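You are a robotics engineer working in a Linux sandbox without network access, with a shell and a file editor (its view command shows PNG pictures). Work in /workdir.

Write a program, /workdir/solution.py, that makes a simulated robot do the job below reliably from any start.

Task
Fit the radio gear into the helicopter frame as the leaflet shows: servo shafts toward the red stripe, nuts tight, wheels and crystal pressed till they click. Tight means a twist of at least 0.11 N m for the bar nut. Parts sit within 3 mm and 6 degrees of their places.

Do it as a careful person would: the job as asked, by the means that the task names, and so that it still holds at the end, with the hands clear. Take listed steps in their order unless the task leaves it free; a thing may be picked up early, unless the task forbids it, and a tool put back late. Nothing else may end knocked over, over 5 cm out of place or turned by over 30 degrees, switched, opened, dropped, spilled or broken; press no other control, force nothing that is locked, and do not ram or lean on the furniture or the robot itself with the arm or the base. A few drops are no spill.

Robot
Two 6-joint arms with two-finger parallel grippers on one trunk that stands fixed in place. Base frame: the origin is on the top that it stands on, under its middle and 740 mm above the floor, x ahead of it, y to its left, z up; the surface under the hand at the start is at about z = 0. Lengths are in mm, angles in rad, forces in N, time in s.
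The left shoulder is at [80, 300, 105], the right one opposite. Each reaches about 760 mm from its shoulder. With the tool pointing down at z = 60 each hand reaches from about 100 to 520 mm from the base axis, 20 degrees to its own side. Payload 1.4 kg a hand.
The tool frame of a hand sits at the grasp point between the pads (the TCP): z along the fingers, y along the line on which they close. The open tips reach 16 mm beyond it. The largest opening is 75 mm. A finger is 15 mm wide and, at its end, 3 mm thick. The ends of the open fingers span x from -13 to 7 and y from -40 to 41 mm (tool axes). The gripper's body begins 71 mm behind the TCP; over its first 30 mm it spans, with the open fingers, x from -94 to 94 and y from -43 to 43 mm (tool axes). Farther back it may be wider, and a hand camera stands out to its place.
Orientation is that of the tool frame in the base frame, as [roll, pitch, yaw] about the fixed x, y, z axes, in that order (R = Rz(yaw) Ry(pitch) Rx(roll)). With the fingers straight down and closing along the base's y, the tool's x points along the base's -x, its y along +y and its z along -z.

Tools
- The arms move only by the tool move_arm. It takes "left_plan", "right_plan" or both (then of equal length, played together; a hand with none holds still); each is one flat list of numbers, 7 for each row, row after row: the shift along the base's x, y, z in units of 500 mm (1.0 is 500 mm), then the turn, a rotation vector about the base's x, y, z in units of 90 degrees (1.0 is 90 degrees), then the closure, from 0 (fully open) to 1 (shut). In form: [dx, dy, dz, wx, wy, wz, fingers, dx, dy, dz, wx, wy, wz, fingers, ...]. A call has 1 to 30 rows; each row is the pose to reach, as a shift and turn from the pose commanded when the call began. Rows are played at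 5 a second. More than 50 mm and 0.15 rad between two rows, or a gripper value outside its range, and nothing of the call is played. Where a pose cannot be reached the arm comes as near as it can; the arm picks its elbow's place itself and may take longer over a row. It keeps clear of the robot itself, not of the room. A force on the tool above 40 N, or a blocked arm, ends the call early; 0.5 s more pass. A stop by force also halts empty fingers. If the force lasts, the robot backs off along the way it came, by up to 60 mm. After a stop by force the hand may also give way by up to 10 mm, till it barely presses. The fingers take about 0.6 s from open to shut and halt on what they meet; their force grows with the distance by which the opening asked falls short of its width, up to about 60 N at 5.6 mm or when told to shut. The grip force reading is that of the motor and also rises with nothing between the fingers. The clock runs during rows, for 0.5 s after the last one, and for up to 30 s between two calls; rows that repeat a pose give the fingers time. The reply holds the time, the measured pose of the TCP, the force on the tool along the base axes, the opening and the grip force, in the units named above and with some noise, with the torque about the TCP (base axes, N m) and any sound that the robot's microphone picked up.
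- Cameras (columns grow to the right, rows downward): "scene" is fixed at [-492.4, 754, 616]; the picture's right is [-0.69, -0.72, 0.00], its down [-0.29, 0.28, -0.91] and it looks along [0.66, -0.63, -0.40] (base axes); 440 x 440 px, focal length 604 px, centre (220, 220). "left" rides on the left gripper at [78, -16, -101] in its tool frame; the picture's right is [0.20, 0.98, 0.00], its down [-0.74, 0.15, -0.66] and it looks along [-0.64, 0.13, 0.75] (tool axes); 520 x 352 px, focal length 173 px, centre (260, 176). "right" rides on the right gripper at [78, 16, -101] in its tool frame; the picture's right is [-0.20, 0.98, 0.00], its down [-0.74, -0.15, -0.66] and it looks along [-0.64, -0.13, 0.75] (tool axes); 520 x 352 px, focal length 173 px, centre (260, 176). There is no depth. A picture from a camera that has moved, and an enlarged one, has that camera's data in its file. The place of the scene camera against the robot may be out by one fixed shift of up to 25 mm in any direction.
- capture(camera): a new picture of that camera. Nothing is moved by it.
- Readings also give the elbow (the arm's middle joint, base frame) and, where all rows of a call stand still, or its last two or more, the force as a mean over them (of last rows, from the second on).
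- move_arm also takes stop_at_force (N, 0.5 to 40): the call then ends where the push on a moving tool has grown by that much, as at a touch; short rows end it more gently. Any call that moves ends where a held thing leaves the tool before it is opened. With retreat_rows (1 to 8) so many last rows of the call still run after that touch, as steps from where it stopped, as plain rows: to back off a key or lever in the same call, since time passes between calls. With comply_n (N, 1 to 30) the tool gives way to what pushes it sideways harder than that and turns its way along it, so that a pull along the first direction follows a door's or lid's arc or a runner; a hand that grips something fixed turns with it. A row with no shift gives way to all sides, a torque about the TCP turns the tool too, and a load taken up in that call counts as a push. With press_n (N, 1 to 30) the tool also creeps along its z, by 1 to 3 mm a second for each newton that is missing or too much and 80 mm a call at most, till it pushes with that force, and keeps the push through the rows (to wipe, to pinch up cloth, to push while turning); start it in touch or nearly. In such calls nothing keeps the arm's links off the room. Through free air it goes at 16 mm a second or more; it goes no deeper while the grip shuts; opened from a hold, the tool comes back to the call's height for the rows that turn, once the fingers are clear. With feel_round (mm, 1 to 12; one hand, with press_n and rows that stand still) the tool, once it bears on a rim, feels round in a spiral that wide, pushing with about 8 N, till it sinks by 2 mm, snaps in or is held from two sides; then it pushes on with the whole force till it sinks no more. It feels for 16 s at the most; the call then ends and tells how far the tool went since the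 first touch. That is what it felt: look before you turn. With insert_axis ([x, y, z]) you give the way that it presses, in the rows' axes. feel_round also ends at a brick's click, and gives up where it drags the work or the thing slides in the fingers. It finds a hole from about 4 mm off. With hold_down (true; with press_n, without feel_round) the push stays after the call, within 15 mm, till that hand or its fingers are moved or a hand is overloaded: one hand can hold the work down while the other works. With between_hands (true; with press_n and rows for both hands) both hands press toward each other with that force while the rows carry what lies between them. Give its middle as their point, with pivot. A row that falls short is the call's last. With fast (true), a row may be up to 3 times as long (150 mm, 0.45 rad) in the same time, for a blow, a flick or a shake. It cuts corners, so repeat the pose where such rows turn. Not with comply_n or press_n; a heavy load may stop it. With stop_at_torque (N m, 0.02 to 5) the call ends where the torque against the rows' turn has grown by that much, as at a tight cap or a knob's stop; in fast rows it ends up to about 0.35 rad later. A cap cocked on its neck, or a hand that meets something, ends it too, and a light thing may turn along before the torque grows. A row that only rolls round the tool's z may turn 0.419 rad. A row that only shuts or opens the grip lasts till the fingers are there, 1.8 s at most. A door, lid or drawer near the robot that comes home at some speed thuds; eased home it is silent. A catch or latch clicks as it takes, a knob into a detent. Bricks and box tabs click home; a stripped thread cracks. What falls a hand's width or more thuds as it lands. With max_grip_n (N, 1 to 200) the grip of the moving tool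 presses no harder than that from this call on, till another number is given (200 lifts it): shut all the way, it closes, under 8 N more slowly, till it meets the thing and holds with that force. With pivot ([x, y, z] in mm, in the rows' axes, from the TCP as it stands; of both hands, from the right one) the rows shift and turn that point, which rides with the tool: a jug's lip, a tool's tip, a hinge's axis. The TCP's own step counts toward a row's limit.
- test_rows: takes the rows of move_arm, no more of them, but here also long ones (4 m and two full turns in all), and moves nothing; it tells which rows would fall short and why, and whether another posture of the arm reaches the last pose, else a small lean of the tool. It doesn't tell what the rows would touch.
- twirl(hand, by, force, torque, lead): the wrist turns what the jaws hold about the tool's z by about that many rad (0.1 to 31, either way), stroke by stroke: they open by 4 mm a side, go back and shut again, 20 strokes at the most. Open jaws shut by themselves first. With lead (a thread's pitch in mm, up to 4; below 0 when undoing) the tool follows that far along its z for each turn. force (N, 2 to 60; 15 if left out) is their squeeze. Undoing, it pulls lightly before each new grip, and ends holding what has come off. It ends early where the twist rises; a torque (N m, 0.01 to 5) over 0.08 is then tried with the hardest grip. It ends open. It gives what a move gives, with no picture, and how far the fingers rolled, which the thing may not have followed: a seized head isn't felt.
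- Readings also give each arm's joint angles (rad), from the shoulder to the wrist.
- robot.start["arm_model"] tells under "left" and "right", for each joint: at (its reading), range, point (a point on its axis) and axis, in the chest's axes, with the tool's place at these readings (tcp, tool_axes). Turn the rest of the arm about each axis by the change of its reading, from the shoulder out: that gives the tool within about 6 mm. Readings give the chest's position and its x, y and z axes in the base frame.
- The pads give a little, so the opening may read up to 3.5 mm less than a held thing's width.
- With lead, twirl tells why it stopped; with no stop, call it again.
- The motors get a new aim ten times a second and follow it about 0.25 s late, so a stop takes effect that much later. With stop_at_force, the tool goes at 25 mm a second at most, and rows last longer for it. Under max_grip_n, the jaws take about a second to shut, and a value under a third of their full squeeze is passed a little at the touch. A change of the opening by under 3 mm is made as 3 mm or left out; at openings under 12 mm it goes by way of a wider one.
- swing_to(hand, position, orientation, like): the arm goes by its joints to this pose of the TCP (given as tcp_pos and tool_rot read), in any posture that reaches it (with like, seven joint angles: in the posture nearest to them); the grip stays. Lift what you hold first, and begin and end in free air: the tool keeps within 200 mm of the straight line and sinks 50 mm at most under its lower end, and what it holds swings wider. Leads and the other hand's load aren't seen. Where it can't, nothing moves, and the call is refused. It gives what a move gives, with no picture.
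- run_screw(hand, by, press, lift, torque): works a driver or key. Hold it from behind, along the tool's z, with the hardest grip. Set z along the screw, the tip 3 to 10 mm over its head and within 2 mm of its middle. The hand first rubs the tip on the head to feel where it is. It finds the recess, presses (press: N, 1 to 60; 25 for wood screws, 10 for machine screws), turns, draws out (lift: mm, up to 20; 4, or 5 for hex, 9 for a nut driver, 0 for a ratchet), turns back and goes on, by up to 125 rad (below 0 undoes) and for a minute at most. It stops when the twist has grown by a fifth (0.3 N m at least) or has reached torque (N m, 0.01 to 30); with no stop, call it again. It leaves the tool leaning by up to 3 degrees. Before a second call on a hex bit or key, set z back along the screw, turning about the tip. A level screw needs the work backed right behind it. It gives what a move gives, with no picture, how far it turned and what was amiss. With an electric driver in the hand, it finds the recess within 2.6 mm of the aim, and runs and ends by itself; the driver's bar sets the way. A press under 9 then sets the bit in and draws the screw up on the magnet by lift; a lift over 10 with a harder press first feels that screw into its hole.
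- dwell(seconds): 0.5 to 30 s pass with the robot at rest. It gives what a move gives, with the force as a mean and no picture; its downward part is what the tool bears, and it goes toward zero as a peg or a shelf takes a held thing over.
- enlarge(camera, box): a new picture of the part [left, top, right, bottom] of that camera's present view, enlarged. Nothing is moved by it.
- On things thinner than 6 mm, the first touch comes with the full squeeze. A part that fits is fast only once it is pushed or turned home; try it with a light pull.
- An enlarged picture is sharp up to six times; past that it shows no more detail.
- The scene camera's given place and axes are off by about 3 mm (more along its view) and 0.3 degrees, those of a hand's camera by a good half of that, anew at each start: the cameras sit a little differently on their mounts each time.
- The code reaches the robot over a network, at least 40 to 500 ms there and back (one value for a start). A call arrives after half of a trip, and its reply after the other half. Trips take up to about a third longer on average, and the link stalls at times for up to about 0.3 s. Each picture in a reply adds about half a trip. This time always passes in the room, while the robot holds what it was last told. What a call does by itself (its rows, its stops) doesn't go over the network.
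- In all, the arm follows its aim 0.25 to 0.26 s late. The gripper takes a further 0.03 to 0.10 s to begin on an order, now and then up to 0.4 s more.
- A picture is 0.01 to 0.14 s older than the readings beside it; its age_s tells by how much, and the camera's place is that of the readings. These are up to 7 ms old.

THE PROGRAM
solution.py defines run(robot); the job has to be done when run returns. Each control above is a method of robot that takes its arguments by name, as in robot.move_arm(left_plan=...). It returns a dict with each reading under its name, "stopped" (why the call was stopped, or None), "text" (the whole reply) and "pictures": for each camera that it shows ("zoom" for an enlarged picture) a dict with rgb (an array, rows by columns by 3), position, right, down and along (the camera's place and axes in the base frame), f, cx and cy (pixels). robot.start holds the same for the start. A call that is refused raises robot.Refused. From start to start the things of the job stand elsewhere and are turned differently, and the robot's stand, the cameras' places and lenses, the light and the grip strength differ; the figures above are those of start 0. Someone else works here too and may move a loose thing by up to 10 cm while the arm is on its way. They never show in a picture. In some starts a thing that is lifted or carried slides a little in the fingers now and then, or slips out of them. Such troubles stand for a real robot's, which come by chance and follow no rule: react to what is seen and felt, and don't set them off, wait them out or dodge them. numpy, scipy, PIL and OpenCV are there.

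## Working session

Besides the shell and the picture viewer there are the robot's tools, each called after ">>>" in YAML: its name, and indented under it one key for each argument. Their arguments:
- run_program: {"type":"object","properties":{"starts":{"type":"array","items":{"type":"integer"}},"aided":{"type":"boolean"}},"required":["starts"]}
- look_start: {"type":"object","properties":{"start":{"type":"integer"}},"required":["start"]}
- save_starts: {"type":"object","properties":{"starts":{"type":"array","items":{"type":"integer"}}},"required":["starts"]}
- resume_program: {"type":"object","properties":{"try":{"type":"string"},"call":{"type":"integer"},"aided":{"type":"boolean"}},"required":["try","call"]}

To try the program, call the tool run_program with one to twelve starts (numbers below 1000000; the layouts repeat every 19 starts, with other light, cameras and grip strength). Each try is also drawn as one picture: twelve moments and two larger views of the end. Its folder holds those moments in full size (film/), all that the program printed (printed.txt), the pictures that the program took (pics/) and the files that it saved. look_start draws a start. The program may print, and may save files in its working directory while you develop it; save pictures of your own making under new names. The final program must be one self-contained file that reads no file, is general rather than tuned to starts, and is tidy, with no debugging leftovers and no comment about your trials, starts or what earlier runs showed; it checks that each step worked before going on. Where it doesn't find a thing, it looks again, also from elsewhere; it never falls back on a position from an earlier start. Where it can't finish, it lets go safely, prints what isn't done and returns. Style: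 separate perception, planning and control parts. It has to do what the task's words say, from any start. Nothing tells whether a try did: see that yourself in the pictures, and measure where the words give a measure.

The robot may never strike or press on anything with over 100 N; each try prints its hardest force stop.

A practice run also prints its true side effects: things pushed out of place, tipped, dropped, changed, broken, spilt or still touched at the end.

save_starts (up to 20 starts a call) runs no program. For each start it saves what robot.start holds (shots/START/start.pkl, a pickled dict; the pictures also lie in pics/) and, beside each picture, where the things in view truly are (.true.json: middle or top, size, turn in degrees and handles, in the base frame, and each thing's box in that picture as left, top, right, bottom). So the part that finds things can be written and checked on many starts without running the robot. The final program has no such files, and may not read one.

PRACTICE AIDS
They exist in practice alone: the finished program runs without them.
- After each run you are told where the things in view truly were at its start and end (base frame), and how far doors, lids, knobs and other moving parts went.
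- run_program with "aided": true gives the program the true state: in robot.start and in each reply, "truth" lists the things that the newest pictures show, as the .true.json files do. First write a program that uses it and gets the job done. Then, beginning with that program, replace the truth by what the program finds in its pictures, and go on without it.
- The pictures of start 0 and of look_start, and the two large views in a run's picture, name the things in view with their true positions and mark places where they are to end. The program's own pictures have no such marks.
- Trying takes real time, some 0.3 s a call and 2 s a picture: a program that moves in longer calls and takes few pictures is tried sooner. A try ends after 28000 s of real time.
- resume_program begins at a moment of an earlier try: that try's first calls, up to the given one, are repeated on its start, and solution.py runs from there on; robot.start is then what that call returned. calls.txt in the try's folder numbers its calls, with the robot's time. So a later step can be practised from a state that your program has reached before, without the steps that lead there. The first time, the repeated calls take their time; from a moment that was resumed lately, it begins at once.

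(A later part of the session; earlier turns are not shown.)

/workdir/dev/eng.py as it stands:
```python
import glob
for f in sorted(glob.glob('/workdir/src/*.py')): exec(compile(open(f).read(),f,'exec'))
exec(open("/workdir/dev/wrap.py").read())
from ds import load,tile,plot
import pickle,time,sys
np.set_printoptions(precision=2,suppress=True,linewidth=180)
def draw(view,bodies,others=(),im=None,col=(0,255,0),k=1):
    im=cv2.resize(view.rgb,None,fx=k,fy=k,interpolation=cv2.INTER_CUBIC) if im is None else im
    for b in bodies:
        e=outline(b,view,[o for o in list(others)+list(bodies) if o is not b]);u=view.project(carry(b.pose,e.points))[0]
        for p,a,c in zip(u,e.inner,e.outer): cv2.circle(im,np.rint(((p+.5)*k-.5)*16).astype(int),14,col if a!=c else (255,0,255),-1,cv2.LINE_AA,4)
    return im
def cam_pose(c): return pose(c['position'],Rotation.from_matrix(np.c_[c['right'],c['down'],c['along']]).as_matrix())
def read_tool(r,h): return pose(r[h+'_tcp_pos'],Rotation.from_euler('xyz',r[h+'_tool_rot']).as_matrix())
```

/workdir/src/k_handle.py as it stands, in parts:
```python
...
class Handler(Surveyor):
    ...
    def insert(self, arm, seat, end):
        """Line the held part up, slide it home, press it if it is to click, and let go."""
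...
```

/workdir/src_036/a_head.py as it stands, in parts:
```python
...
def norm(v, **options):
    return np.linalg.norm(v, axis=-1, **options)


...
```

```bash
cd /workdir; cat src/i_control.py; cat src/a_head.py
```

```text
# ======================================================================================
# Control: the soft joints and the cameras
# ======================================================================================

class Setback(Exception):
    """A step did not go as planned."""


SAG = np.array([0, -0.55, -0.55, -2, -4, 0]) * 1e-3
FRICTION = np.array([6.5, 3, 5, 12, 13, 12]) * 1e-3
FRICTION_PER_TORQUE = np.array([0, 2.2, 2.2, 5, 6, 0]) * 1e-3
RUN_UP = 0.025
LANDING_WAYS = np.array([1, 1, -1, 1, 1, 1])
CREEP_PULLS = 0.8 * np.array([[1, 0, 0, 0, 0, 0], [0, 0, 1, 1, 0, 0]])
PRESS_FORCES = (5, 10, 15, 20, 24, 28)
CREEP_TIME = np.array([42, 110, 55, 140, 350, 260.])


def resting_lag(hand, joints, ways):
    """How far each joint comes to rest behind its aim, by the way (-1 to 1) that it was pulled."""
    torque = weight_torque(hand, joints)
    return SAG * torque + ways * (FRICTION + FRICTION_PER_TORQUE * np.abs(torque))


def picture_pose(picture):
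    axes = np.transpose([picture["right"], picture["down"], picture["along"]])
    return pose(picture["position"], turn(turn_of(axes)))


class Arm:
    """One arm.  Its aim is what the motors are told; its joints are where it truly is."""

    def __init__(self, robot, hand):
        self.robot, self.hand = robot, hand
        self.reply = robot.dwell(seconds=0.5)
        self.lens = robot.capture(camera=hand)["pictures"][hand]
        self.calibration = Calibration(hand, inverse(self.read_pose) @ picture_pose(self.lens))
        self.trim = np.zeros(6)
        self.read = joints_for(hand, self.read_pose)
        self.aim = self.read.copy()
        self.local_error = np.zeros(6)
        self.asked_opening = FULL_OPENING
        self.held, self.grip = None, None
        self.mat_colour = PLAIN_MAT
        self.clicked = False

    def reading(self, name):
        return np.asarray(self.reply[f"{self.hand}_{name}"], float)

    @property
    def read_pose(self):
        return pose(self.reading("tcp_pos"), Rotation.from_euler("xyz", self.reading("tool_rot")).as_matrix())

    @property
    def opening(self):
        return float(self.reading("width"))

    @property
    def joints(self):
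        return self.read + self.correction(self.read, self.aim - self.read)

    @property
    def tool(self):
        return self.calibration.tool(self.joints)

    @property
    def camera(self):
        return self.tool @ self.calibration.mount

    @property
    def fingers(self):
        return Body(hand_shape(round(2 * self.opening) / 2), self.tool)

    @property
    def load(self):
        """Points of the held part in the tool's axes, as a list of none or one array."""
        return [carry(self.grip, self.held.shape.skin[0][:50])] if self.held else []

    def bodies(self):
        base = self.calibration.base
        return [Body(body.shape, base @ body.pose) for body in arm_bodies(self.hand, self.joints)]

    def correction(self, joints, lag):
        return self.calibration.correction(self.calibration.terms(joints, lag)) + self.local_error

    def aim_for(self, joints, ways):
        """The aim that brings the joints to rest here when they come moving in these ways."""
        lag = resting_lag(self.hand, joints, ways)
        return joints + lag - self.correction(joints, lag)

    def call(self, control, **arguments):
        try:
            return getattr(self.robot, control)(**arguments)
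        except self.robot.Refused as refusal:
            raise Setback(str(refusal)) from refusal

    def note(self, reply):
        """Take in the readings after a move."""
        self.reply = reply
        self.read = joints_for(self.hand, self.read_pose, stretch=True)
        self.clicked |= bool(re.search("heard:.*(snap|click)", reply["text"]))
        if reply["stopped"]:
            self.aim = self.read.copy()
            raise Setback(reply["stopped"])

    def wait(self, seconds=0.5):
        self.note(self.call("dwell", seconds=seconds))

    def rows(self, aims, openings):
        """The argument that has the robot run through these aims and openings."""
        steps = step_between(tool_pose(self.hand, self.aim), tool_pose(self.hand, aims))
        closure = np.clip(1 - np.broadcast_to(openings, len(aims)) / FULL_OPENING, 0, 1)
        return {f"{self.hand}_plan": np.c_[steps[:, :3] / 500, steps[:, 3:] / (90 * DEG), closure].ravel().tolist()}

    def can_follow(self, postures, opening):
        """Whether the robot itself finds that the arm can run through these postures."""
        aims = [self.aim_for(joints, 0) for joints in postures]
        return "fall short" not in self.call("test_rows", **self.rows(aims, opening))["text"]

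    def play(self, aims, opening=None, **options):
        """Send these aims as rows, with more rows between those that lie too far apart."""
        for _ in range(2):
            aims = np.vstack([self.aim, aims])
            steps = step_between(tool_pose(self.hand, aims[:-1]), tool_pose(self.hand, aims[1:]))
            counts = np.maximum(norm(steps[:, :3]) / 46, norm(steps[:, 3:]) / 0.14).astype(int) + 2
            aims = np.vstack([np.linspace(a, b, count)[1:] for a, b, count in zip(aims, aims[1:], counts)])
        openings = np.broadcast_to(self.asked_opening if opening is None else opening, len(aims))
        for first in range(0, len(aims), 30):
            some = slice(first, first + 30)
            reply = self.call("move_arm", **self.rows(aims[some], openings[some]), **options)
            self.aim, self.asked_opening = aims[some][-1], openings[some][-1]
            self.note(reply)
            shortfall = re.search(r"short by ([\d.]+) mm and ([\d.]+) rad", reply["text"])
            if shortfall and float(shortfall[1]) + 100 * float(shortfall[2]) > 15:
                raise Setback("the arm fell short")

    def anchor(self, pull=0.0):
        """Aim the motors outright at where the joints are, since errors add up from call to call."""
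        aim = self.aim_for(self.joints, pull)
        tool = tool_pose(self.hand, aim)
        try:
            reply = self.call("swing_to", hand=self.hand, position=tool[:3, 3].tolist(),
                              orientation=Rotation.from_matrix(tool[:3, :3]).as_euler("xyz").tolist())
            self.aim = aim
            self.note(reply)
        except Setback:
            self.play([aim], comply_n=30)

    def follow(self, path, pace=40.0, opening=None, **options):
        """Run along a path of postures by up to pace mm a row, easing in and out."""
        tools = tool_pose(self.hand, path)
        steps = step_between(tools[:-1], tools[1:])
        length = np.r_[0, np.cumsum(np.maximum(norm(steps[:, :3]) / pace, norm(steps[:, 3:]) / 0.12) + 1e-6)]
        count = int(np.ceil(length[-1] + 2.5))
        speed = np.minimum(np.minimum(np.arange(1, count + 1) / 3, np.arange(count, 0, -1) / 4), 1)
        marks = np.cumsum(speed) / speed.sum() * length[-1]
        postures = np.transpose([np.interp(marks, length, column) for column in path.T])
        ways, aims = np.zeros(6), []
        for before, posture in zip([path[0], *postures], postures):
            ways = np.clip(ways + (posture - before) / 0.008, -1, 1)
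            aims.append(self.aim_for(posture, ways))
        self.play([*aims, aims[-1]], opening, **options)

    def miss(self, goal, point):
        """The step from the tool to a goal, taken at a point that rides with the tool."""
        return step_between(self.tool @ pose(point), goal @ pose(point))

    def posture_for(self, tool):
        joints = self.calibration.joints(tool)
        if not (np.minimum(joints - JOINT_LOW, JOINT_HIGH - joints) > -0.02).all():
            raise Setback("the place is out of reach")
        return joints

    def glide(self, target, pace=10.0):
        """Bring the joints exactly to a nearby posture.

        A stuck joint cannot make a small step, so it backs off first and takes a run-up.
        The joints that have far to go set off when those have landed, and the shoulder comes down last.
        """
        start = self.joints
        rows = []
        if target[1] - start[1] < RUN_UP and self.tool[2, 3] - self.calibration.tool(target)[2, 3] < 12:
            start[1] = target[1] - 1.5 * RUN_UP
            rows.append(self.aim_for(start, -SHOULDER_JOINT))
        far = np.abs(target - start) > 0.8 * RUN_UP
        ways = np.where(far, np.sign(target - start), LANDING_WAYS)
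        end = self.aim_for(target, ways) + ways * self.trim
        waiting = self.aim_for(start, -SHOULDER_JOINT * len(rows))
        back = np.where(far, waiting, self.aim_for(target - ways * RUN_UP, -ways))
        ready = np.where(far, self.aim_for(start, ways), end)
        step = step_between(*tool_pose(self.hand, [start, target]))
        count = int(max(norm(step[:3]) / pace, norm(step[3:]) / 0.07)) + 4
        self.play([*rows, back, *np.linspace(back, ready, 8), *np.linspace(ready, end, count)[1:], end], comply_n=30)
        self.trim += 0.3 * np.clip(ways * (target - self.joints), -0.006, 0.006) - 0.05 * self.trim

    def reach(self, goal, allowed, point=TIP, tries=4):
        """Bring the tool to a goal in free air, to within the allowed shift and turn."""
        for attempt in range(tries):
            if (np.abs(self.miss(goal, point)) < allowed).all():
                return
            if attempt:
                self.anchor()
            self.glide(self.posture_for(goal))
        if (np.abs(self.miss(goal, point)) > allowed + tolerance(3, 3, 3, 3)).any():
            raise Setback("the hand did not get there")

    def creep(self, shift, point):
        """Ease a point of the tool sideways, by pulling on the joints too gently to break them loose."""
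        band = resting_lag(self.hand, self.read, 1) - resting_lag(self.hand, self.read, 0)
        motion = self.calibration.jacobian(self.joints, carry(self.tool, point))[:3]
        times = np.linalg.solve(motion @ np.vstack([CREEP_PULLS * band / CREEP_TIME, SHOULDER_JOINT]).T, shift)[:2]
        longest = max(np.abs(times).max(), 2.0)
        self.anchor(times / longest @ CREEP_PULLS)
        self.wait(min(longest, 20) - 1)
        self.anchor()

    def stroke(self, depth):
        """Lower the tool by the shoulder alone, so that the other joints keep their places."""
        start = self.joints
        end = start + self.shoulder_turn(depth)
        rows = np.linspace(self.aim_for(start, np.sign(end - start)), self.aim_for(end, np.sign(end - start)), 4)
        self.play(rows, comply_n=30)

    def shoulder_turn(self, depth):
        return SHOULDER_JOINT * -depth / self.calibration.jacobian(self.joints, self.tool[:3, 3])[2, 1]

    def effort(self, force, point, joints=None):
        """What must be added to the aim for a force (N) at a point of the tool."""
        joints = self.joints if joints is None else joints
        place = carry(self.calibration.tool(joints), point)
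        return force @ self.calibration.jacobian(joints, place)[:3] / 1000 / JOINT_STIFFNESS

    def press(self, point):
        """Push down with a point of the tool, harder and harder till something clicks."""
        for force in PRESS_FORCES:
            done = self.clicked
            aim = self.aim_for(self.joints, SHOULDER_JOINT) + self.effort(-force * Z, point)
            self.play([*np.linspace(self.aim, aim, 5)[1:], aim, aim])
            if done:
                break
        self.play(np.linspace(self.aim, self.aim_for(self.joints, 0), 5)[1:])

    def sweep(self, tools, push=0.0):
        """Run through closely spaced poses, leading each joint by its friction and pushing down a little."""
        path = np.array([self.posture_for(tool) for tool in tools])
        ways = np.tanh(np.gradient(path, axis=0) / 0.002)
        self.play([self.aim_for(joints, way) + self.effort(-push * Z, TIP, joints) for joints, way in zip(path, ways)])

    def twist(self, axis_point):
        """The torque (N m) that the readings show against a clockwise turn about an upright axis."""
        lever = (self.tool[:3, 3] - axis_point) @ self.calibration.base[:3, :3] / 1000
        return (self.reading("moment") + np.cross(lever, self.reading("wrist_force")))[2]

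    def straight(self, goal, pace=10.0, **options):
        """Move the tool along a straight line."""
        start = self.tool
        path = self.calibration.joints(nudged(start, np.linspace(0, step_between(start, goal), 6)))
        self.follow(np.vstack([self.joints, path[np.isfinite(path).all(1)]]), pace, **options)

    def relax(self, opening=None, **options):
        """Let the motors stop pulling, so that the joints neither creep nor press."""
        self.play([self.aim_for(self.joints, 0)], opening, comply_n=30, **options)

    def set_opening(self, opening, **options):
        self.play([self.aim], opening, **options)

    def picture(self, box=None):
        """A view from the hand's camera: all of it, or a box of it enlarged."""
        if box is None:
            picture = self.call("capture", camera=self.hand)["pictures"][self.hand]
        else:
            picture = self.call("enlarge", camera=self.hand, box=[int(v) for v in box])["pictures"]["zoom"]
        self.read = joints_for(self.hand, self.calibration.reading_at(picture_pose(picture), self.read_pose), stretch=True)
        return View(picture, self.camera, self.mat_colour)

    def box_round(self, points, least=87):
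        """The box of the camera's view that holds these points."""
        lens = View(self.lens, self.camera, self.mat_colour)
        pixels = np.clip(lens.project(points)[0], 0, lens.size)
        size = np.rint(lens.size * np.clip(((np.ptp(pixels, 0) + 4) / lens.size).max(), least / lens.size[0], 1))
        corner = np.clip(np.rint((pixels.min(0) + pixels.max(0) - size) / 2), 0, lens.size - size)
        return [*corner, *(corner + size)]


"""Fit the radio gear into the helicopter frame.

The file has five parts: models (the arm, the hand and the things), perception (finding
them in pictures), planning (grasps and paths), control (driving the soft joints) and the
job itself.  Lengths are in mm and angles in rad; a pose is a 4 x 4 matrix.
"""
import itertools
import os
import re
from dataclasses import dataclass, replace
from functools import cached_property, lru_cache, partial

os.environ.setdefault("OPENBLAS_NUM_THREADS", "1")

import cv2
import numpy as np
from scipy.optimize import least_squares, lsq_linear
from scipy.spatial import ConvexHull
from scipy.spatial.transform import Rotation

cv2.setNumThreads(1)

# ======================================================================================
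# Geometry
# ======================================================================================

DEG = np.pi / 180
X, Y, Z = np.eye(3)
COMPASS = np.array([[np.cos(a), np.sin(a), 0] for a in np.arange(8) * np.pi / 4])
HANDS = ("right", "left")


def norm(v, **options):
    return np.linalg.norm(v, axis=-1, **options)


def unit(v):
    return v / np.maximum(norm(v, keepdims=True), 1e-9)


def turn(vector):
    """Rotation matrices of rotation vectors."""
    vector = np.asarray(vector, float)
    return Rotation.from_rotvec(vector.reshape(-1, 3)).as_matrix().reshape(vector.shape + (3,))


def turn_of(matrix):
    """Rotation vectors of rotation matrices or poses."""
    matrix = matrix[..., :3, :3]
    return Rotation.from_matrix(matrix.reshape(-1, 3, 3)).as_rotvec().reshape(matrix.shape[:-1])


def pose(position=(0, 0, 0), rotation=np.eye(3)):
    position, rotation = np.asarray(position, float), np.asarray(rotation, float)
    out = np.zeros(np.broadcast_shapes(position.shape[:-1], rotation.shape[:-2]) + (4, 4))
    out[..., :3, :3], out[..., :3, 3], out[..., 3, 3] = rotation, position, 1
    return out


def inverse(frame):
    back = np.swapaxes(frame[..., :3, :3], -1, -2)
    return pose(-(back @ frame[..., :3, 3:])[..., 0], back)


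def carry(frame, points):
    """Points given in a frame (or in each of many), as seen from outside it."""
    points = np.asarray(points)
    if points.ndim == 1:
        return frame[..., :3, :3] @ points + frame[..., :3, 3]
    return points @ np.swapaxes(frame[..., :3, :3], -1, -2) + frame[..., None, :3, 3]


def shifted(frame, by):
    return pose(frame[..., :3, 3] + by, frame[..., :3, :3])


def nudged(frame, step):
    """A pose moved by step[:3] and turned about its own origin by step[3:]."""
    return pose(frame[..., :3, 3] + step[..., :3], turn(step[..., 3:]) @ frame[..., :3, :3])


def step_between(start, end):
    """The step that nudges start onto end."""
    return np.concatenate([end[..., :3, 3] - start[..., :3, 3], turn_of(end @ inverse(start))], -1)


def angle_between(a, b):
    return np.arccos(np.clip((unit(a) * unit(b)).sum(-1), -1, 1))


def swing(a, b):
    """The smallest rotation that takes direction a to direction b."""
    return turn(unit(np.cross(a, b)) * angle_between(a, b)[..., None])


def from_segment(points, a, b):
    """The distance of points from the line segment between a and b."""
    along = np.subtract(b, a)
    share = np.clip(((points - a) * along).sum(-1) / (along ** 2).sum(-1), 0, 1)
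    return norm(points - a - share[..., None] * along)


def other(hand):
    return HANDS[hand == "right"]


def side(hand):
    return 1 if hand == "left" else -1
```

```bash
cd /workdir; cp -r src src_037; python3 - <<'E'
import sys; sys.path.insert(0,'dev')
s=open('src/i_control.py').read()
old="        length = np.r_[0, np.cumsum(np.maximum(norm(steps[:, :3]) / pace, norm(steps[:, 3:]) / 0.12) + 1e-6)]\n"
new=("        rows = [norm(steps[:, :3]) / pace, norm(steps[:, 3:]) / 0.12, np.abs(np.diff(path, axis=0)).max(1) / 0.14]\n"
     "        length = np.r_[0, np.cumsum(np.max(rows, 0) + 1e-6)]\n")
assert old in s
open('src/i_control.py','w').write(s.replace(old,new))
E
./build.sh; ./lg2 036:280 98 110; cat src/j_look.py
```

```text
99 locate servo 1 (-58.3 -200.7 33.9 y-0.0 t0.0) sup 0.88 agr 0.69 sh 1.00 m 0.95 True
100 locate servo 1 (-85.5 -258.1 34.0 y-101.0 t0.0) sup 0.85 agr 0.78 sh 1.00 m 1.00 True
101 locate wheel 1 (-129.0 -180.6 16.5 y82.4 t0.0) sup 0.93 agr 0.89 sh 1.00 m 2.12 True
103 locate servo 1 (68.1 -274.3 34.0 y-32.0 t0.0) sup 0.87 agr 0.69 sh 1.00 m 0.94 True
104 locate servo 1 (31.9 -200.2 33.9 y-0.3 t0.0) sup 0.91 agr 0.73 sh 1.00 m 1.07 True
105 > move_arm left hand out of reach, approached as far as the arm can: row 8 (row 8: the arm would meet the robot's body; short by 23.0 mm and 0.087 rad) | the left forearm leant on something, up to 6 N
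105 SETBACK the arm fell short ['travel', 'cross', 'follow', 'play']
106 > swing_to the left forearm leant on something, up to 5 N
110 locate wheel 1 (-128.7 -234.3 16.5 y86.2 t0.0) sup 0.91 agr 0.77 sh 1.00 m 1.93 True
# ======================================================================================
# The job: looking round
# ======================================================================================

TILES = ([0, 0, 268, 181], [252, 0, 520, 181])
SEARCH_POINTS = BENCH[8::14, 16::14].reshape(-1, 3) + MAT_TOP * Z


def resting_posture(hand):
    heading = turn(25 * DEG * side(hand) * Z) @ turn(-35 * DEG * Y) @ DOWN
    return joints_for(hand, pose([255, 395 * side(hand), 220], heading))


class Surveyor:
    """Moves the arms through free air and keeps the scene up to date with their cameras."""

    def __init__(self, robot):
        self.arms = {hand: Arm(robot, hand) for hand in HANDS}
        self.scene = None
        self.lost = []
        self.misgauged = 0
        self.reach = max(arm.tool[0, 3] for arm in self.arms.values()) + 85

    def space(self, arm, without=None):
        idle = self.arms[other(arm.hand)]
        resting = idle.calibration.tool(resting_posture(idle.hand))[:3, 3]
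        if self.scene is None:
            unknown = Shape([block(2000, 2000, (0, Scene.LEVELS[-1]), "wood"),
                             block((self.reach, 1000), 2000, (0, 500), "wood")])
            relief = Relief([Body(shape, arm.calibration.base) for shape in (unknown, TRUNK)])
            return Space(relief, relief.heights, resting)
        return Space(self.scene.relief(without or arm.held), self.scene.clutter(), resting)

    def travel(self, arm, joints, opening=None):
        """Bring an arm to a posture by a clear way, with the other arm at rest."""
        self.rest(self.arms[other(arm.hand)])
        self.cross(arm, joints, opening)

    def rest(self, arm):
        if np.abs(arm.joints - resting_posture(arm.hand)).max() > 0.25:
            self.cross(arm, resting_posture(arm.hand))

    def busy_arm(self):
        return max(self.arms.values(), key=lambda arm: norm(arm.joints - resting_posture(arm.hand)))

    def cross(self, arm, joints, opening=None):
        widest = max(arm.opening, opening or 0)
        arm.local_error[:] = 0
        arm.follow(plan_path(arm.calibration, self.space(arm), arm.joints, joints, widest, arm.load), opening=opening)

    def view(self, arm, box=None):
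        return self.placed(arm.picture(box), arm)

    def placed(self, view, arm):
        """An arm's view, with its camera and the robot's bodies put where they are now believed to be."""
        idle = self.arms[other(arm.hand)]
        view.camera = arm.camera
        view.blockers = [arm.fingers, *arm.bodies()[:3], *idle.bodies(), Body(HAND_BODY, idle.tool), idle.fingers,
                         Body(TRUNK, arm.calibration.base)]
        if arm.held:
            arm.held.pose = arm.tool @ arm.grip
        return view

    def close_view(self, arm, point, radius):
        across = COMPASS @ swing(Z, point - arm.camera[:3, 3]).T
        return self.view(arm, arm.box_round(point + radius * across))

    def viewpoint(self, arm, targets, distances, elevations, cost):
        """Go to the best posture for a look at one of the targets; cost rates the choices."""
        choices = Viewpoints(arm.calibration, targets, distances, elevations)
        if not len(choices.joints):
            return False
        effort = np.abs(choices.joints - arm.joints).max(1) / 3 + choices.strains
        bodies = [b for b in self.scene.bodies() if norm(carry(b.pose, b.shape.middle) - targets).min() > 15] if self.scene else []
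        joints = choices.best(effort + cost(choices), self.space(arm), FULL_OPENING, arm.load, bodies)
        if joints is None:
            return False
        try:
            self.travel(arm, joints, FULL_OPENING)
        except Setback:
            arm.anchor()
            return False
        return True

    def raise_hands(self):
        for arm in self.arms.values():
            arm.calibration.base = pose(-400 * X)
            raised = nudged(arm.tool, np.array([-50, 0, 80, 0, -25 * DEG, 0]))
            arm.follow(np.linspace(arm.joints, arm.calibration.joints(raised), 5))
        for arm in self.arms.values():
            self.cross(arm, resting_posture(arm.hand))
            arm.anchor()

    def begin(self):
        """Find the frame, gauge both arms on it and take stock of the bench."""
        if self.scene is None:
            self.raise_hands()
        self.calibrate()
        self.search(np.full(len(SEARCH_POINTS), 2.0), lambda: False, 10)
        return True

    def calibrate(self):
        for arm in self.arms.values():
            arm.calibration.sightings.clear()
            self.find_frame(arm)
            self.gauge(arm)
        self.misgauged = 0

    def find_frame(self, arm):
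        """Look ahead for the frame and put the arm's base in the frame's axes."""
        calibration, fitted = arm.calibration, self.scene.fitted() if self.scene else []
        for attempt in range(8):
            ahead = carry(calibration.base, [380, 130 * (attempt % 3 - 1) * (attempt > 0) + 60, 30])
            self.viewpoint(arm, FRAME.middle if self.scene else ahead, (260, 380), (45, 70), lambda choices: 0)
            wide = self.view(arm)
            arm.mat_colour = wide.mat_colour = mat_colour_in(wide.rgb[:wide.size[1] // 2])
            spread = [35, 35, 0] if self.scene else [130, 320, 0]
            centre = np.zeros(3) if self.scene else carry(calibration.base, [420, 50, 0])
            guesses = pose(centre + RANDOM.uniform(-1, 1, (700, 3)) * spread, turn(RANDOM.normal(0, 0.2, (700, 1)) * Z))
            rough = find_frame([wide], guesses, np.array([25, 25, 8]), np.array([0.05, 0.05, 0.15]), fitted)
            near = self.view(arm, arm.box_round(carry(rough.pose, FRAME.corners * 1.15)))
            fit = find_frame([near], np.tile(rough.pose, (100, 1, 1)), np.full(3, 12), np.full(3, 0.05), fitted)
            if fit.support > 0.72 and fit.count > 250 - 5 * len(fitted):
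                self.enter_world(arm, fit)
                return
        raise Setback("the helicopter frame was not found")

    def enter_world(self, arm, fit):
        camera = arm.camera
        level = pose(fit.pose[:3, 3] * [1, 1, 0], turn(turn_of(fit.pose) * Z))
        arm.calibration.base = inverse(level) @ arm.calibration.base
        arm.calibration.add_frame(arm.read, arm.aim - arm.read, camera, fit)
        if self.scene is None:
            base = self.arms[other(arm.hand)].calibration.base = arm.calibration.base
            self.scene = Scene([Body(TRUNK, base)] + [each.bodies()[0] for each in self.arms.values()])

    def gauge(self, arm, wanted=5):
        """Calibrate an arm by looking at the frame and its own fingers in unlike postures."""
        calibration, fitted = arm.calibration, self.scene.fitted()

        def sameness(choices):
            seen = np.array([joints for joints, *_ in calibration.sightings])
            return -2 * norm((choices.joints[:, None] - seen) * [1, 1.5, 1, 1.5, 1.5, 0.7]).min(1)

        for _ in range(2 * wanted):
            self.viewpoint(arm, [[0, y, DECK + 5] for y in (-70, 0, 70)], (170, 260), (52, 75), sameness)
            view = self.view(arm, arm.box_round(FRAME.corners))
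            doubt = 1 / len(calibration.sightings)
            fit = fit_frame([view], np.eye(4), fitted, 3, stiffness(8, 0.04))
            if fit.support < 0.8:
                guesses = np.tile(np.eye(4), (150, 1, 1))
                fit = find_frame([view], guesses, np.full(3, 25 * doubt), np.full(3, 0.08 * doubt), fitted)
            if fit.support > 0.72 and fit.count > 250 - 5 * len(fitted):
                calibration.add_frame(arm.read, arm.aim - arm.read, view.camera, fit)
            if len(calibration.finger_fits) < 3:
                self.gauge_fingers(arm)
            if len(calibration.sightings) >= wanted:
                return self.gauge_colour(arm)
        raise Setback(f"the {arm.hand} arm could not be calibrated")

    def gauge_fingers(self, arm):
        tips = finger_points(round(arm.opening))
        view = arm.picture(arm.box_round(carry(arm.tool, tips[tips[:, 2] > -30] * 1.1)))
        view.camera = arm.calibration.mount
        fit = fit_edges(hand_shape(arm.opening), np.eye(4), [view], [], stiffness(1.5, 0.003), 1.5, pivot=view.eye)
        if fit.support > 0.6:
            arm.calibration.add_fingers(inverse(fit.pose) @ view.camera, fit.information)

    def gauge_colour(self, arm):
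        view = self.view(arm)
        pixels = np.mgrid[2:view.size[0]:6, 2:view.size[1]:6].reshape(2, -1).T
        on_mat = cast(self.scene.fixtures + view.blockers, view.eye, view.eye + view.rays(pixels))[1] == MATERIAL["mat"]
        if on_mat.sum() > 50:
            arm.mat_colour = np.median(colour_features(cv2.blur(view.rgb, (5, 5))[tuple(pixels[on_mat].T[::-1])]), 0)

    def search(self, interest, done, looks):
        """Scan the bench, the most interesting points first, till done() or nothing is left."""
        interest = interest * (self.scene.ground.under(SEARCH_POINTS) < 100)
        for _ in range(looks):
            wanted = np.maximum(interest, 0) ** 2
            shares = {hand: wanted * (self.nearer_hand(SEARCH_POINTS) == hand) for hand in HANDS}
            busy = self.busy_arm().hand
            arm = self.arms[max(HANDS, key=lambda hand: shares[hand].sum() * (3 if hand == busy else 1))]
            if done() or wanted.sum() < 4:
                return
            share = shares[arm.hand]
            targets = SEARCH_POINTS[RANDOM.choice(len(share), 100, p=share / share.sum())]

            def missed(choices):
                seen = in_plain_view(choices.cameras, SEARCH_POINTS) @ wanted
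                return -4 * seen / (seen.max() + 1e-9)

            if self.viewpoint(arm, targets, (230, 340), (50, 72), missed):
                view = self.scan(arm)
                tops = SEARCH_POINTS + self.scene.ground.under(SEARCH_POINTS)[:, None] * Z
                free = cast(self.scene.fixtures + view.blockers, view.eye, tops)[0] > 1
                interest = interest - free * in_plain_view(view.camera, SEARCH_POINTS)

    def lose(self, part):
        self.scene.parts = self.scene.others(part)
        self.lost.append(part)

    def seek(self, kind, near=None):
        """Search for one more part of a kind: round a point, or else everywhere."""
        known = self.scene.of_kind(kind)

        def found():
            return any(part not in known for part in self.scene.of_kind(kind))

        if near is None:
            self.search(np.full(len(SEARCH_POINTS), 2.0), found, 12)
        else:
            self.search(4 * np.exp(-(norm((SEARCH_POINTS - near)[:, :2]) / 130) ** 2), found, 5)

    def nearer_hand(self, points):
        away = [norm(points - carry(self.arms[hand].calibration.base, shoulder(hand))) for hand in HANDS]
        return np.array(HANDS)[np.argmin(away, 0)]

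    def scan(self, arm):
        """Forget the loose parts that are gone from the camera's view, and take in new ones."""
        scene = self.scene
        for box in TILES:
            view = self.view(arm, box)
            finder = scene.finder([view])
            gone = [part for part in scene.others(arm.held) if part.seat is None and finder.evidence[0].lacks(part)]
            if gone:
                scene.parts = [part for part in scene.parts if part not in gone]
                finder = scene.finder([view])
            evidence, known = finder.evidence[0], len(scene.parts)
            for kind in scene.missing():
                for _, spot in sorted(evidence.spots(kind, scene.ground), key=lambda s: -s[0])[:3 * kind.count + 1]:
                    if kind in scene.missing() and cast(scene.parts[known:], view.eye, spot[None])[2][0] < 0:
                        self.examine(arm, kind, spot, finder)
            scene.carve(Evidence(view, scene.bodies()) if len(scene.parts) > known else evidence)
        return view

    def examine(self, arm, kind, spot, finder):
        """Look closely at a spot if a part may be there, and add the part if it is."""
        sight = finder.views[0].eye - spot
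        spot = finder.glimpse(kind, spot) if norm(sight) < 480 and unit(sight)[2] > 0.55 else None
        if spot is None:
            return
        view = self.close_view(arm, spot, 1.3 * kind.shape.radius + 8)
        sighting = self.scene.finder([view]).locate(kind, spot)
        if sighting and sighting.sure:
            self.scene.parts.append(Part(kind.shape, sighting.pose, kind, sighting.information))
```

```bash
cd /workdir; cat src/h_plan.py; grep -n "TRUNK\|def arm_bodies" -A4 src/b_models.py src/c_zparts.py src/c_shapes.py | head -70; cat dev/wrap.py; ls runs/*036*/ | head; ls runs/*036*/*280* | head -20
```

```text
# ======================================================================================
# Planning: room for the hand, paths and viewpoints
# ======================================================================================

@lru_cache(32)
def finger_points(opening):
    """Points over the two fingers, closest together at the tips."""
    points = []
    for z in (16, 12, 7, 1, -6, -14, -24, -35, -46, -56):
        front, rear, inner, back = (np.interp(-z, -FINGER[:, 0], FINGER[:, k]) for k in (1, 2, 3, 4))
        for share in np.linspace(0, 1, 4 if z > 0 else 6):
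            x = front + 1 + share * (rear - front - 1)
            points += [(x, inner, z), (x, back + share * (inner + 3 - back), z)]
    points = np.array(points) + opening / 2 * Y
    return np.vstack([points, points * [1, -1, 1]])


BODY_POINTS = np.vstack([HAND_BODY.corners, HAND_BODY.skin[0][:150]])


# Balls that cover the forearm and the hand, and rods (two ends and a radius) that cover the fixed robot.
HAND_BALLS = np.array([[-44, 0, -160], [-44, 0, -75], [80, 0, -110], [-10, 0, -20.]])
BALL_RADII = np.array([60, 55, 50, 50, 55, 85, 45, 60])
ROBOT_RODS = [((0, 0, 50), (-250, 0, 600), 40), ((0, 0, 0), (0, 0, 40), 60),
              *(((60, 300 * way, 0), (60, 300 * way, 105), 60) for way in (1, -1)),
              *(((60, 220 * way, 0), (60, 380 * way, 0), 55) for way in (1, -1))]


def ball_centres(tool, points):
    forearm = np.linspace(points[..., 2, :], points[..., 3, :], 4, axis=-2)
    return np.concatenate([forearm, carry(tool, HAND_BALLS)], -2)


def self_room(hand, joints):
    """How far (mm), at the least, the forearm and the hand keep from the trunk, the arms' feet and their own upper arm."""
    tool, points, _ = chain(hand, joints)
    balls = ball_centres(tool, points)[..., 2:, :]
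    rods = ROBOT_RODS + [(points[..., 1:2, :], points[..., 2:3, :], 30)]
    return np.min([(from_segment(balls, a, b) - BALL_RADII[2:] - radius).min(-1) for a, b, radius in rods], 0)


def strain(calibration, joints, least_room=-50):
    """A cost for postures near the joints' limits, true or as read, or near the robot itself; infinite beyond."""
    offset = calibration.errors[:6]
    room = np.minimum(joints - np.maximum(offset, 0) - JOINT_LOW, JOINT_HIGH - joints + np.minimum(offset, 0))
    cost = np.where(room.min(-1) > 0.06, (np.maximum(1 - room / 0.25, 0) ** 2).sum(-1), np.inf)
    fine = np.isfinite(cost)
    if fine.any():
        clear = self_room(calibration.hand, joints[fine])
        cost[fine] += np.where(clear > least_room, np.maximum(1.2 - clear / 35, 0) ** 2, np.inf)
    return cost


def arm_balls(calibration, joints):
    return carry(calibration.base, ball_centres(*chain(calibration.hand, joints)[:2]))


def room_between(balls, others):
    """The gap between an arm, in one or many postures, and another one."""
    return (norm(balls[..., None, :] - others) - BALL_RADII[:, None] - BALL_RADII).min((-1, -2))


class Space:
    """The room that a hand has among the things on the bench."""

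    def __init__(self, relief, clutter, other_hand):
        self.relief, self.other_hand = relief, other_hand
        self.tight, self.roomy, self.wide = (self.grown(relief.heights, by) for by in (1, 4, 12))
        self.clutter = self.grown(clutter, 4)

    @staticmethod
    def grown(heights, by):
        kernel = cv2.MORPH_ELLIPSE if by < 5 else cv2.MORPH_RECT
        return cv2.dilate(heights, cv2.getStructuringElement(kernel, (2 * by + 1,) * 2))

    def gaps(self, points, *maps):
        cells = self.relief.cells(points)
        return [(points[..., 2] - heights[cells]).min(-1) for heights in maps]

    def headroom(self, tools, opening, load=()):
        """How far (mm) the hand and its load are above everything, with a wide berth."""
        points = carry(tools, np.vstack([BODY_POINTS, finger_points(round(opening))[::3], *load]))
        apart = norm(points[..., :2] - self.other_hand[:2]).min(-1) > 100
        return np.where(apart, np.minimum(*self.gaps(points, self.wide, self.clutter)), -np.inf)

    def crowding(self, tools, opening):
        """A cost for working this close to things; infinite where the hand would meet one."""
        tight, roomy, soft = self.gaps(carry(tools, finger_points(round(opening))), self.tight, self.roomy, self.clutter)
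        body = carry(tools, BODY_POINTS)
        near, wide, brushing = self.gaps(body, self.roomy, self.wide, self.clutter)
        depth = np.maximum(-np.minimum(soft, brushing), 0)
        cost = np.clip(-roomy / 4, 0, 1) + np.clip(1 - wide / 12, 0, 1.5) ** 2 + 12 * np.tanh(depth / 24)
        apart = norm(body[..., :2] - self.other_hand[:2]).min(-1) > 110
        return np.where((tight > -0.3) & (near > 3) & (brushing > -20) & (soft > -60) & apart, cost, np.inf)


def plan_path(calibration, space, start, end, opening, load=(), berth=25):
    """Postures from one to another, raised at the shoulder wherever the way is not clear."""
    ends = calibration.tool(np.array([start, end]))
    count = int(max(norm(ends[1, :3, 3] - ends[0, :3, 3]) / 10, np.abs(end - start).max() / 0.06)) + 3
    path = np.linspace(start, end, count)
    shares = np.linspace(0, count - 1, count)
    first, last = np.clip(space.headroom(ends, opening, load), 14, berth)
    wanted = np.minimum(np.minimum(first + 8 * shares, last + 8 * shares[::-1]), berth) - 1
    lifts = np.arange(0, 0.9, 0.03)
    choices = path[:, None] - lifts[:, None] * SHOULDER_JOINT
    room = np.minimum(space.headroom(calibration.tool(choices), opening, load), self_room(calibration.hand, choices) + berth)
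    needed = lifts[(room >= np.minimum(wanted, room.max(1))[:, None]).argmax(1)]
    raised = (needed - 0.02 * np.abs(shares[:, None] - shares)).max(1)
    return np.vstack([start, path - raised[:, None] * SHOULDER_JOINT, end])


class Viewpoints:
    """Random reachable postures from which a hand's camera has a target above its fingers."""

    def __init__(self, calibration, targets, distances, elevations, count=1500):
        targets = np.reshape(targets, (-1, 3))
        self.targets = targets[RANDOM.integers(len(targets), size=count)]
        azimuth, roll = RANDOM.uniform(0, 2 * np.pi, (2, count, 1))
        gaze = turn(azimuth * Z) @ turn((90 + RANDOM.uniform(*elevations, (count, 1))) * DEG * Y) @ turn(roll * Z)
        in_picture = RANDOM.uniform([-0.45, -0.65, 1], [0.45, -0.35, 1], (count, 3))
        eyes = self.targets - gaze[..., 2] * RANDOM.uniform(*distances, (count, 1))
        cameras = pose(eyes, gaze @ swing(in_picture, Z))
        tools = cameras @ inverse(calibration.mount)
        joints = calibration.joints(tools)
        strains = strain(calibration, joints)
        self.targets, self.cameras, self.tools, self.joints, self.strains = (
            values[strains < 0.5] for values in (self.targets, cameras, tools, joints, strains))
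        self.eyes = self.cameras[:, :3, 3]

    def best(self, cost, space, opening, load=(), bodies=()):
        """The cheapest posture that is clear of things and has a free line of sight, or None."""
        for k in np.argsort(cost):
            if space.headroom(self.tools[k], opening, load) > 25:
                if (cast(bodies, self.eyes[k], self.targets[k] + 6 * COMPASS + 3 * Z)[0] > 0.97).mean() > 0.8:
                    return self.joints[k]
        return None


def way_to_watch(calibration, start, space, part, other_eye, other_balls, bodies):
    """A path to where a hand's camera sees a part across the other camera's line of sight, or None.

    other_balls covers the other arm in each of the postures that it will take meanwhile.
    """
    middle = carry(part.pose, part.shape.middle)
    choices = Viewpoints(calibration, middle, (190, 400), (18, 55), 8000)
    if not len(choices.joints):
        return None
    sight = choices.eyes - middle
    cost = (2 / (1.02 - (unit(sight) @ unit(other_eye - middle)) ** 2) + norm(sight) / 200 + choices.strains
            + 6 * (unit(sight)[:, 2] - 0.6) ** 2 + np.abs(choices.joints - start).max(1) / 6)
    points, normals, _ = (values[:30] for values in part.shape.skin)
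    facing = np.maximum(normals @ part.pose[:3, :3].T @ sight.T, 1e-6)
    hidden = np.average([cast(bodies, spot, choices.eyes)[0] < 1 for spot in carry(part.pose, points - unit(normals))], 0, facing)

    def apart(joints):
        return np.min([room_between(arm_balls(calibration, joints), balls) for balls in other_balls], 0)

    cost += 6 * hidden + np.maximum(1 - apart(choices.joints) / 60, 0)
    for k in [k for k in np.argsort(cost) if apart(choices.joints[k]) > 25][:200]:
        if space.headroom(choices.tools[k], FULL_OPENING) > 25:
            path = plan_path(calibration, space, start, choices.joints[k], FULL_OPENING)
            if apart(path).min() > min(15, apart(start) - 1):
                return path
    return None


def in_plain_view(cameras, points):
    """Whether each camera has each point near, below it and clear of its fingers."""
    local = carry(inverse(cameras), points)
    away = norm(local)
    flat = local[..., :2] / np.maximum(local[..., 2:], 1e-3)
    steep = cameras[..., 2:3, 3] - points[:, 2] > 0.62 * away
    return steep & (away < 430) & (np.abs(flat[..., 0]) < 1.35) & (np.abs(flat[..., 1] + 0.55) < 0.38)


src/c_shapes.py:23:TRUNK = Shape([drum(0, 0, 120, (0, 45), "black"),
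src/c_shapes.py-24-               Solid(drum(20, 0, 80, (40, 600), "black").corners @ [X, Y, Z - 0.45 * X], "black")])
src/c_shapes.py-25-
src/c_shapes.py-26-
src/c_shapes.py:27:def arm_bodies(hand, joints):
src/c_shapes.py-28-    points = chain(hand, joints)[1]
src/c_shapes.py-29-    return [Body(ARM_FOOT, pose(points[0]))] + [Body(limb, pose(a, swing(Z, b - a)))
src/c_shapes.py-30-                                                for limb, a, b in zip(LIMBS, points[1:], points[2:])]
src/c_shapes.py-31-

# ---------------- dev harness ----------------
import pickle,time,traceback,io
np.set_printoptions(precision=2,suppress=True,linewidth=200)
_NAMED={n:v for n,v in list(globals().items()) if isinstance(v,Shape)};_NAMED.update({'K'+n:k for n,k in KINDS.items()});_NAMED.update({'L%d'%i:k for i,k in enumerate(LIMBS)})
_NAMED.update({'S%d'%i:k for i,k in enumerate(SEATS)})
_IDS={id(v):n for n,v in _NAMED.items()};_PIC={}
class Rob:
    def __init__(s,r): s._r=r;s.n=0;s.t=0;s.start=r.start;s.Refused=r.Refused
    def __getattr__(s,name):
        def call(**k):
            s.n+=1;r=getattr(s._r,name)(**k);s.t=r.get('time_s',s.t)
            for c,p in r.get('pictures',{}).items():
                p['rgb']=np.ascontiguousarray(p['rgb'],np.uint8);os.makedirs('d',exist_ok=True);f=_PIC[p['rgb'][::40,::40].tobytes()]=os.getcwd()+'/d/%04d.png'%s.n;cv2.imwrite(f,p['rgb'][...,::-1],[cv2.IMWRITE_PNG_COMPRESSION,1])
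            extra=[l for l in r.get('text','').split('\n') if l and not l.startswith(('stops so far','time_s','left_','right_','chest','left joints','right joints'))] if 'time_s' in r else []
            if extra: log('  >',name,' | '.join(extra)[:400])
            return r
        return call
class Pk(pickle.Pickler):
    def persistent_id(s,o):
        if isinstance(o,Rob): return ('rob',)
        if isinstance(o,(Shape,Kind,Seat)) and id(o) in _IDS: return ('n',_IDS[id(o)])
        if isinstance(o,np.ndarray) and o.dtype==np.uint8 and o.ndim==3 and o[::40,::40].tobytes() in _PIC: return ('pic',_PIC[o[::40,::40].tobytes()])
class Up(pickle.Unpickler):
    def persistent_load(s,p): return ROB if p[0]=='rob' else _NAMED[p[1]] if p[0]=='n' else np.ascontiguousarray(cv2.imread(p[1])[...,::-1])
    def find_class(s,m,n): return globals()[n] if n in globals() and not m.startswith(('numpy','scipy','builtins')) else super().find_class(m,n)
def _mk(n): return object.__new__(globals().get(n,Grasp))
import sys,types
_m=types.ModuleType('devmod');_m._mk=_mk;_mk.__module__='devmod';sys.modules['devmod']=_m
def _red(s,o):
    if type(o).__name__ in globals() and globals()[type(o).__name__] is type(o) and hasattr(o,'__dict__') and not isinstance(o,(Rotation,Exception)):
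        return _mk,(type(o).__name__,),{k:v for k,v in vars(o).items() if k not in ('pyramid','binned')}
    return NotImplemented
Pk.reducer_override=_red
ROB=None;_LOG=None
def dump(name,o):
    if ROB is None: return
    os.makedirs('d',exist_ok=True);Pk(open('d/%04d_%s.pkl'%(ROB.n,name),'wb')).dump(o)
def undump(path): return Up(open(path,'rb')).load()
def log(*a):
    if _LOG: print('[%d %.0fs c%.0f]'%(ROB.n,ROB.t,time.process_time()),*[round(float(x),2) if isinstance(x,(float,np.floating)) else x for x in a],file=_LOG,flush=True)
def spy(cls,name,after):
    f=getattr(cls,name) if cls else globals()[name]
    def g(*a,**k):
        r=f(*a,**k);after(r,*a,**k);return r
    setattr(cls,name,g) if cls else globals().__setitem__(name,g)
def pp(T,shape=None): return '(%.1f %.1f %.1f y%.1f t%.1f)'%(*(carry(T,shape.middle) if shape else T[:3,3]),np.arctan2(T[1,0],T[0,0])/DEG,angle_between(T[:3,2],Z)/DEG)
def mm(s): return s*[1,1,1,57.3,57.3,57.3]
def _loc(r,F,kind,near,*a,**k):
    log('locate',kind.name,len(F.views),r and (pp(r.pose,kind.shape)+' sup %.2f agr %.2f sh %.2f m %.2f %s'%(r.support,r.agreement,r.shown,r.merit,r.sure)));dump('loc_'+kind.name,(F.views,F.bodies,kind,near,r))
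spy(Finder,'locate',_loc)
spy(None,'find_frame',lambda r,v,*a:(log('find_frame',pp(r.pose),r.support,r.count),dump('ff',(v,r))))
spy(Calibration,'add_frame',lambda r,c,q,l,cam,f:log('add_frame',c.hand,pp(f.pose),f.support,f.count,'res',mm(c.mismatch()[1][-1])))
def harness(main):
    def run(robot):
        global ROB,_LOG
        ROB=Rob(robot);_LOG=open('log.txt','w')
        try: main(ROB)
        except Exception: log(traceback.format_exc());print(traceback.format_exc()[-300:])
        log('end')
    return run
_glide=Arm.glide
def _g(s,target,*a,**k):
    q=s.joints;_glide(s,target,*a,**k);e=s.joints-target
    log('   glide',s.hand[0],np.rint((target-q)*1e3).astype(int),'err',(e*1e3).round(1),(s.tool-s.calibration.tool(target))[:3,3].round(1));GL.append((s.hand,q,target,e))
GL=[];Arm.glide=_g
def tp(T): return '(%.0f %.0f %.0f h%.0f l%.0f)'%(*T[:3,3],np.arctan2(-T[0,1],T[1,1])/DEG,np.arcsin(-T[2,0])/DEG)
spy(TransferPlanner,'plan',lambda r,P,*a:log('plan',P.kind.name,r and (r.hand,r.final,round(r.cost,2),r.grasp.contact.tolist(),r.grasp.width,tp(r.start@r.grasp.tool),tp(r.end@r.grasp.tool),pp(r.end))))
_fp=fit_part
def _cg(f):
    def g(S,arm,*a,**k):
        g0=arm.grip;f(S,arm,*a,**k);log('grip',arm.held.kind.name,'w %.1f'%arm.opening,mm(step_between(g0@pose(arm.held.shape.middle),arm.held.kind.nearest(arm.grip,g0)@pose(arm.held.shape.middle))).round(1))
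    return g
Handler.check_grip=_cg(Handler.check_grip)
def _tr(r,part,views,others,prior,tool=None):
    log('    track',part.kind.name,len(views),pp(r.pose),r.support,r.count,'moved',part.kind.difference(r.pose,part.pose));dump('sight_'+part.kind.name,(views,others,part.kind,(part.pose,prior,tool),r))
spy(None,'track',_tr)
def _fe(r,shape,*a,pivot=None,**k):
    if shape is FRAME and pivot is not None: log('    gauge',mm(step_between(pose(pivot),r.pose@pose(pivot))),r.support,r.count)
spy(None,'fit_edges',_fe)
def _sb(s,*a):
    Exception.__init__(s,*a);log('SETBACK',*a,[f.name for f in traceback.extract_stack()[-5:-1]])
    if ROB and ('did not get' in a[0] or 'missed' in a[0]):
        L=sys._getframe(1).f_locals;arm=L.get('arm',L['self']);state(arm,'blocked');ROB.capture(camera=arm.hand);ROB.capture(camera=other(arm.hand))
_ps=Fitter.persist
def _persist(S,step,n):
    def st():
        try: return step()
        except ValueError: log('VALUEERROR',traceback.format_exc());raise
    return _ps(S,st,n)
Fitter.persist=_persist
Setback.__init__=_sb
def before(cls,name,pre):
    f=getattr(cls,name)
    def g(*a,**k):
        pre(*a,**k);return f(*a,**k)
    setattr(cls,name,g)
before(Arm,'creep',lambda a,s,p:log('   creep',s))
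spy(Arm,'stroke',lambda r,a,d:state(a,'  stroke %.1f'%d))
spy(Arm,'twist',lambda r,a,p:log('    twist',r))
spy(Arm,'press',lambda r,a,p:log('pressed',a.clicked))
spy(Handler,'align',lambda r,*a:log('aligned',r))
spy(Fitter,'install',lambda r,S,seat,sh:r and (log('INSTALLED',seat.kind.name,[pp(p.pose) for p in S.scene.parts if p.seat is seat]),dump('state',S)))
spy(Fitter,'begin',lambda r,S:(log('BEGUN missing',[k.name for k in S.scene.missing()]),dump('state',S)))
spy(None,'stances',lambda r,*a:log('stance',r[0],len(r[1]),len(r[1]) and tp(r[1][0])))
for _n in 'study recover unload seek review push_home screw_down set_down lose release inspect'.split(): before(Fitter,_n,lambda S,*a,_n=_n,**k:log('*',_n))
def resume(path):
    S=undump(path);ROB.n=int(os.path.basename(path)[:4])
    r=ROB.dwell(seconds=0.5)
    for arm in S.arms.values():
        arm.clicked=False;arm.note(r)
        for k in ('trim','local_error'): vars(arm).setdefault(k,np.zeros(6))
    return S
def state(arm,tag=''): log(tag,tp(arm.tool),'F',arm.reading('wrist_force'),'M',arm.reading('moment'),'w',arm.opening,arm.reading('finger_force'),'lag',np.rint(1e3*(arm.aim-arm.read)))
runs/036_start270/:
calls.txt
d
film
film.png
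log.txt
pics
printed.txt
solution.py
ls: cannot access 'runs/*036*/*280*': No such file or directory
```

```bash
cd /workdir; ls runs | tail -30; sed -n 100,110p runs/036_start280/calls.txt | cut -c1-300; ls runs/036_start280/pics | sed -n 1,5p; ls runs/036_start280/d | awk '$0>"0095" && $0<"0112"'; cat dev/y5.py
```

```text
034_start260
034_start261
034_start262
034_start264
034_start265
035_start266
035_start267
035_start268
035_start269
035_start271
035_start272
035_start273
035_start275
035_start276
035_start278
035_start281
035_start282
036_start270
036_start274
036_start277
036_start279
036_start280
036_start283
036_start284
036_start287
036_start288
036_start292
036_start295
036_start300
037_start270
100 167.8 s enlarge
101 168.9 s enlarge
102 170.1 s enlarge
103 170.7 s enlarge
104 171.7 s enlarge
105 174.7 s move_arm
106 175.8 s swing_to
107 178.6 s move_arm
108 178.9 s enlarge
109 179.5 s enlarge
110 180.2 s enlarge
000_left.json
000_left.png
000_right.json
000_right.png
000_scene.json
0095.png
0095_loc_wheel.pkl
0096.png
0096_loc_wheel.pkl
0098.png
0099.png
0099_loc_servo.pkl
0100.png
0100_loc_servo.pkl
0101.png
0101_loc_wheel.pkl
0102.png
0103.png
0103_loc_servo.pkl
0104.png
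0104_loc_servo.pkl
0108.png
0109.png
0110.png
0110_loc_wheel.pkl
exec(open('eng.py').read())
S=undump(sorted(glob.glob('../runs/036_start270/d/*state*'))[-1])
p=min(S.loose(KINDS['bar']),key=lambda p:abs(p.middle[0]+110))
for n in (381,388,441,756):
    p.pose=undump(glob.glob(f'../runs/036_start270/d/{n:04d}_loc_bar*')[0])[-1].pose
    t=time.time();sh=[]
    for _ in range(2):
        r=S.plan(p,S.open_seats()[0],sh)
        print(n,r and (r.hand,r.final,r.roll,round(float(r.cost),1),r.grasp.width,r.grasp.contact.tolist(),tp(r.tool_at(r.start)),'slant %.2f'%r.tool_at(r.start)[2,1]),'%.0fs'%(time.time()-t))
        if r: sh.append((r.hand,r.tool_at(r.start),3.))
```

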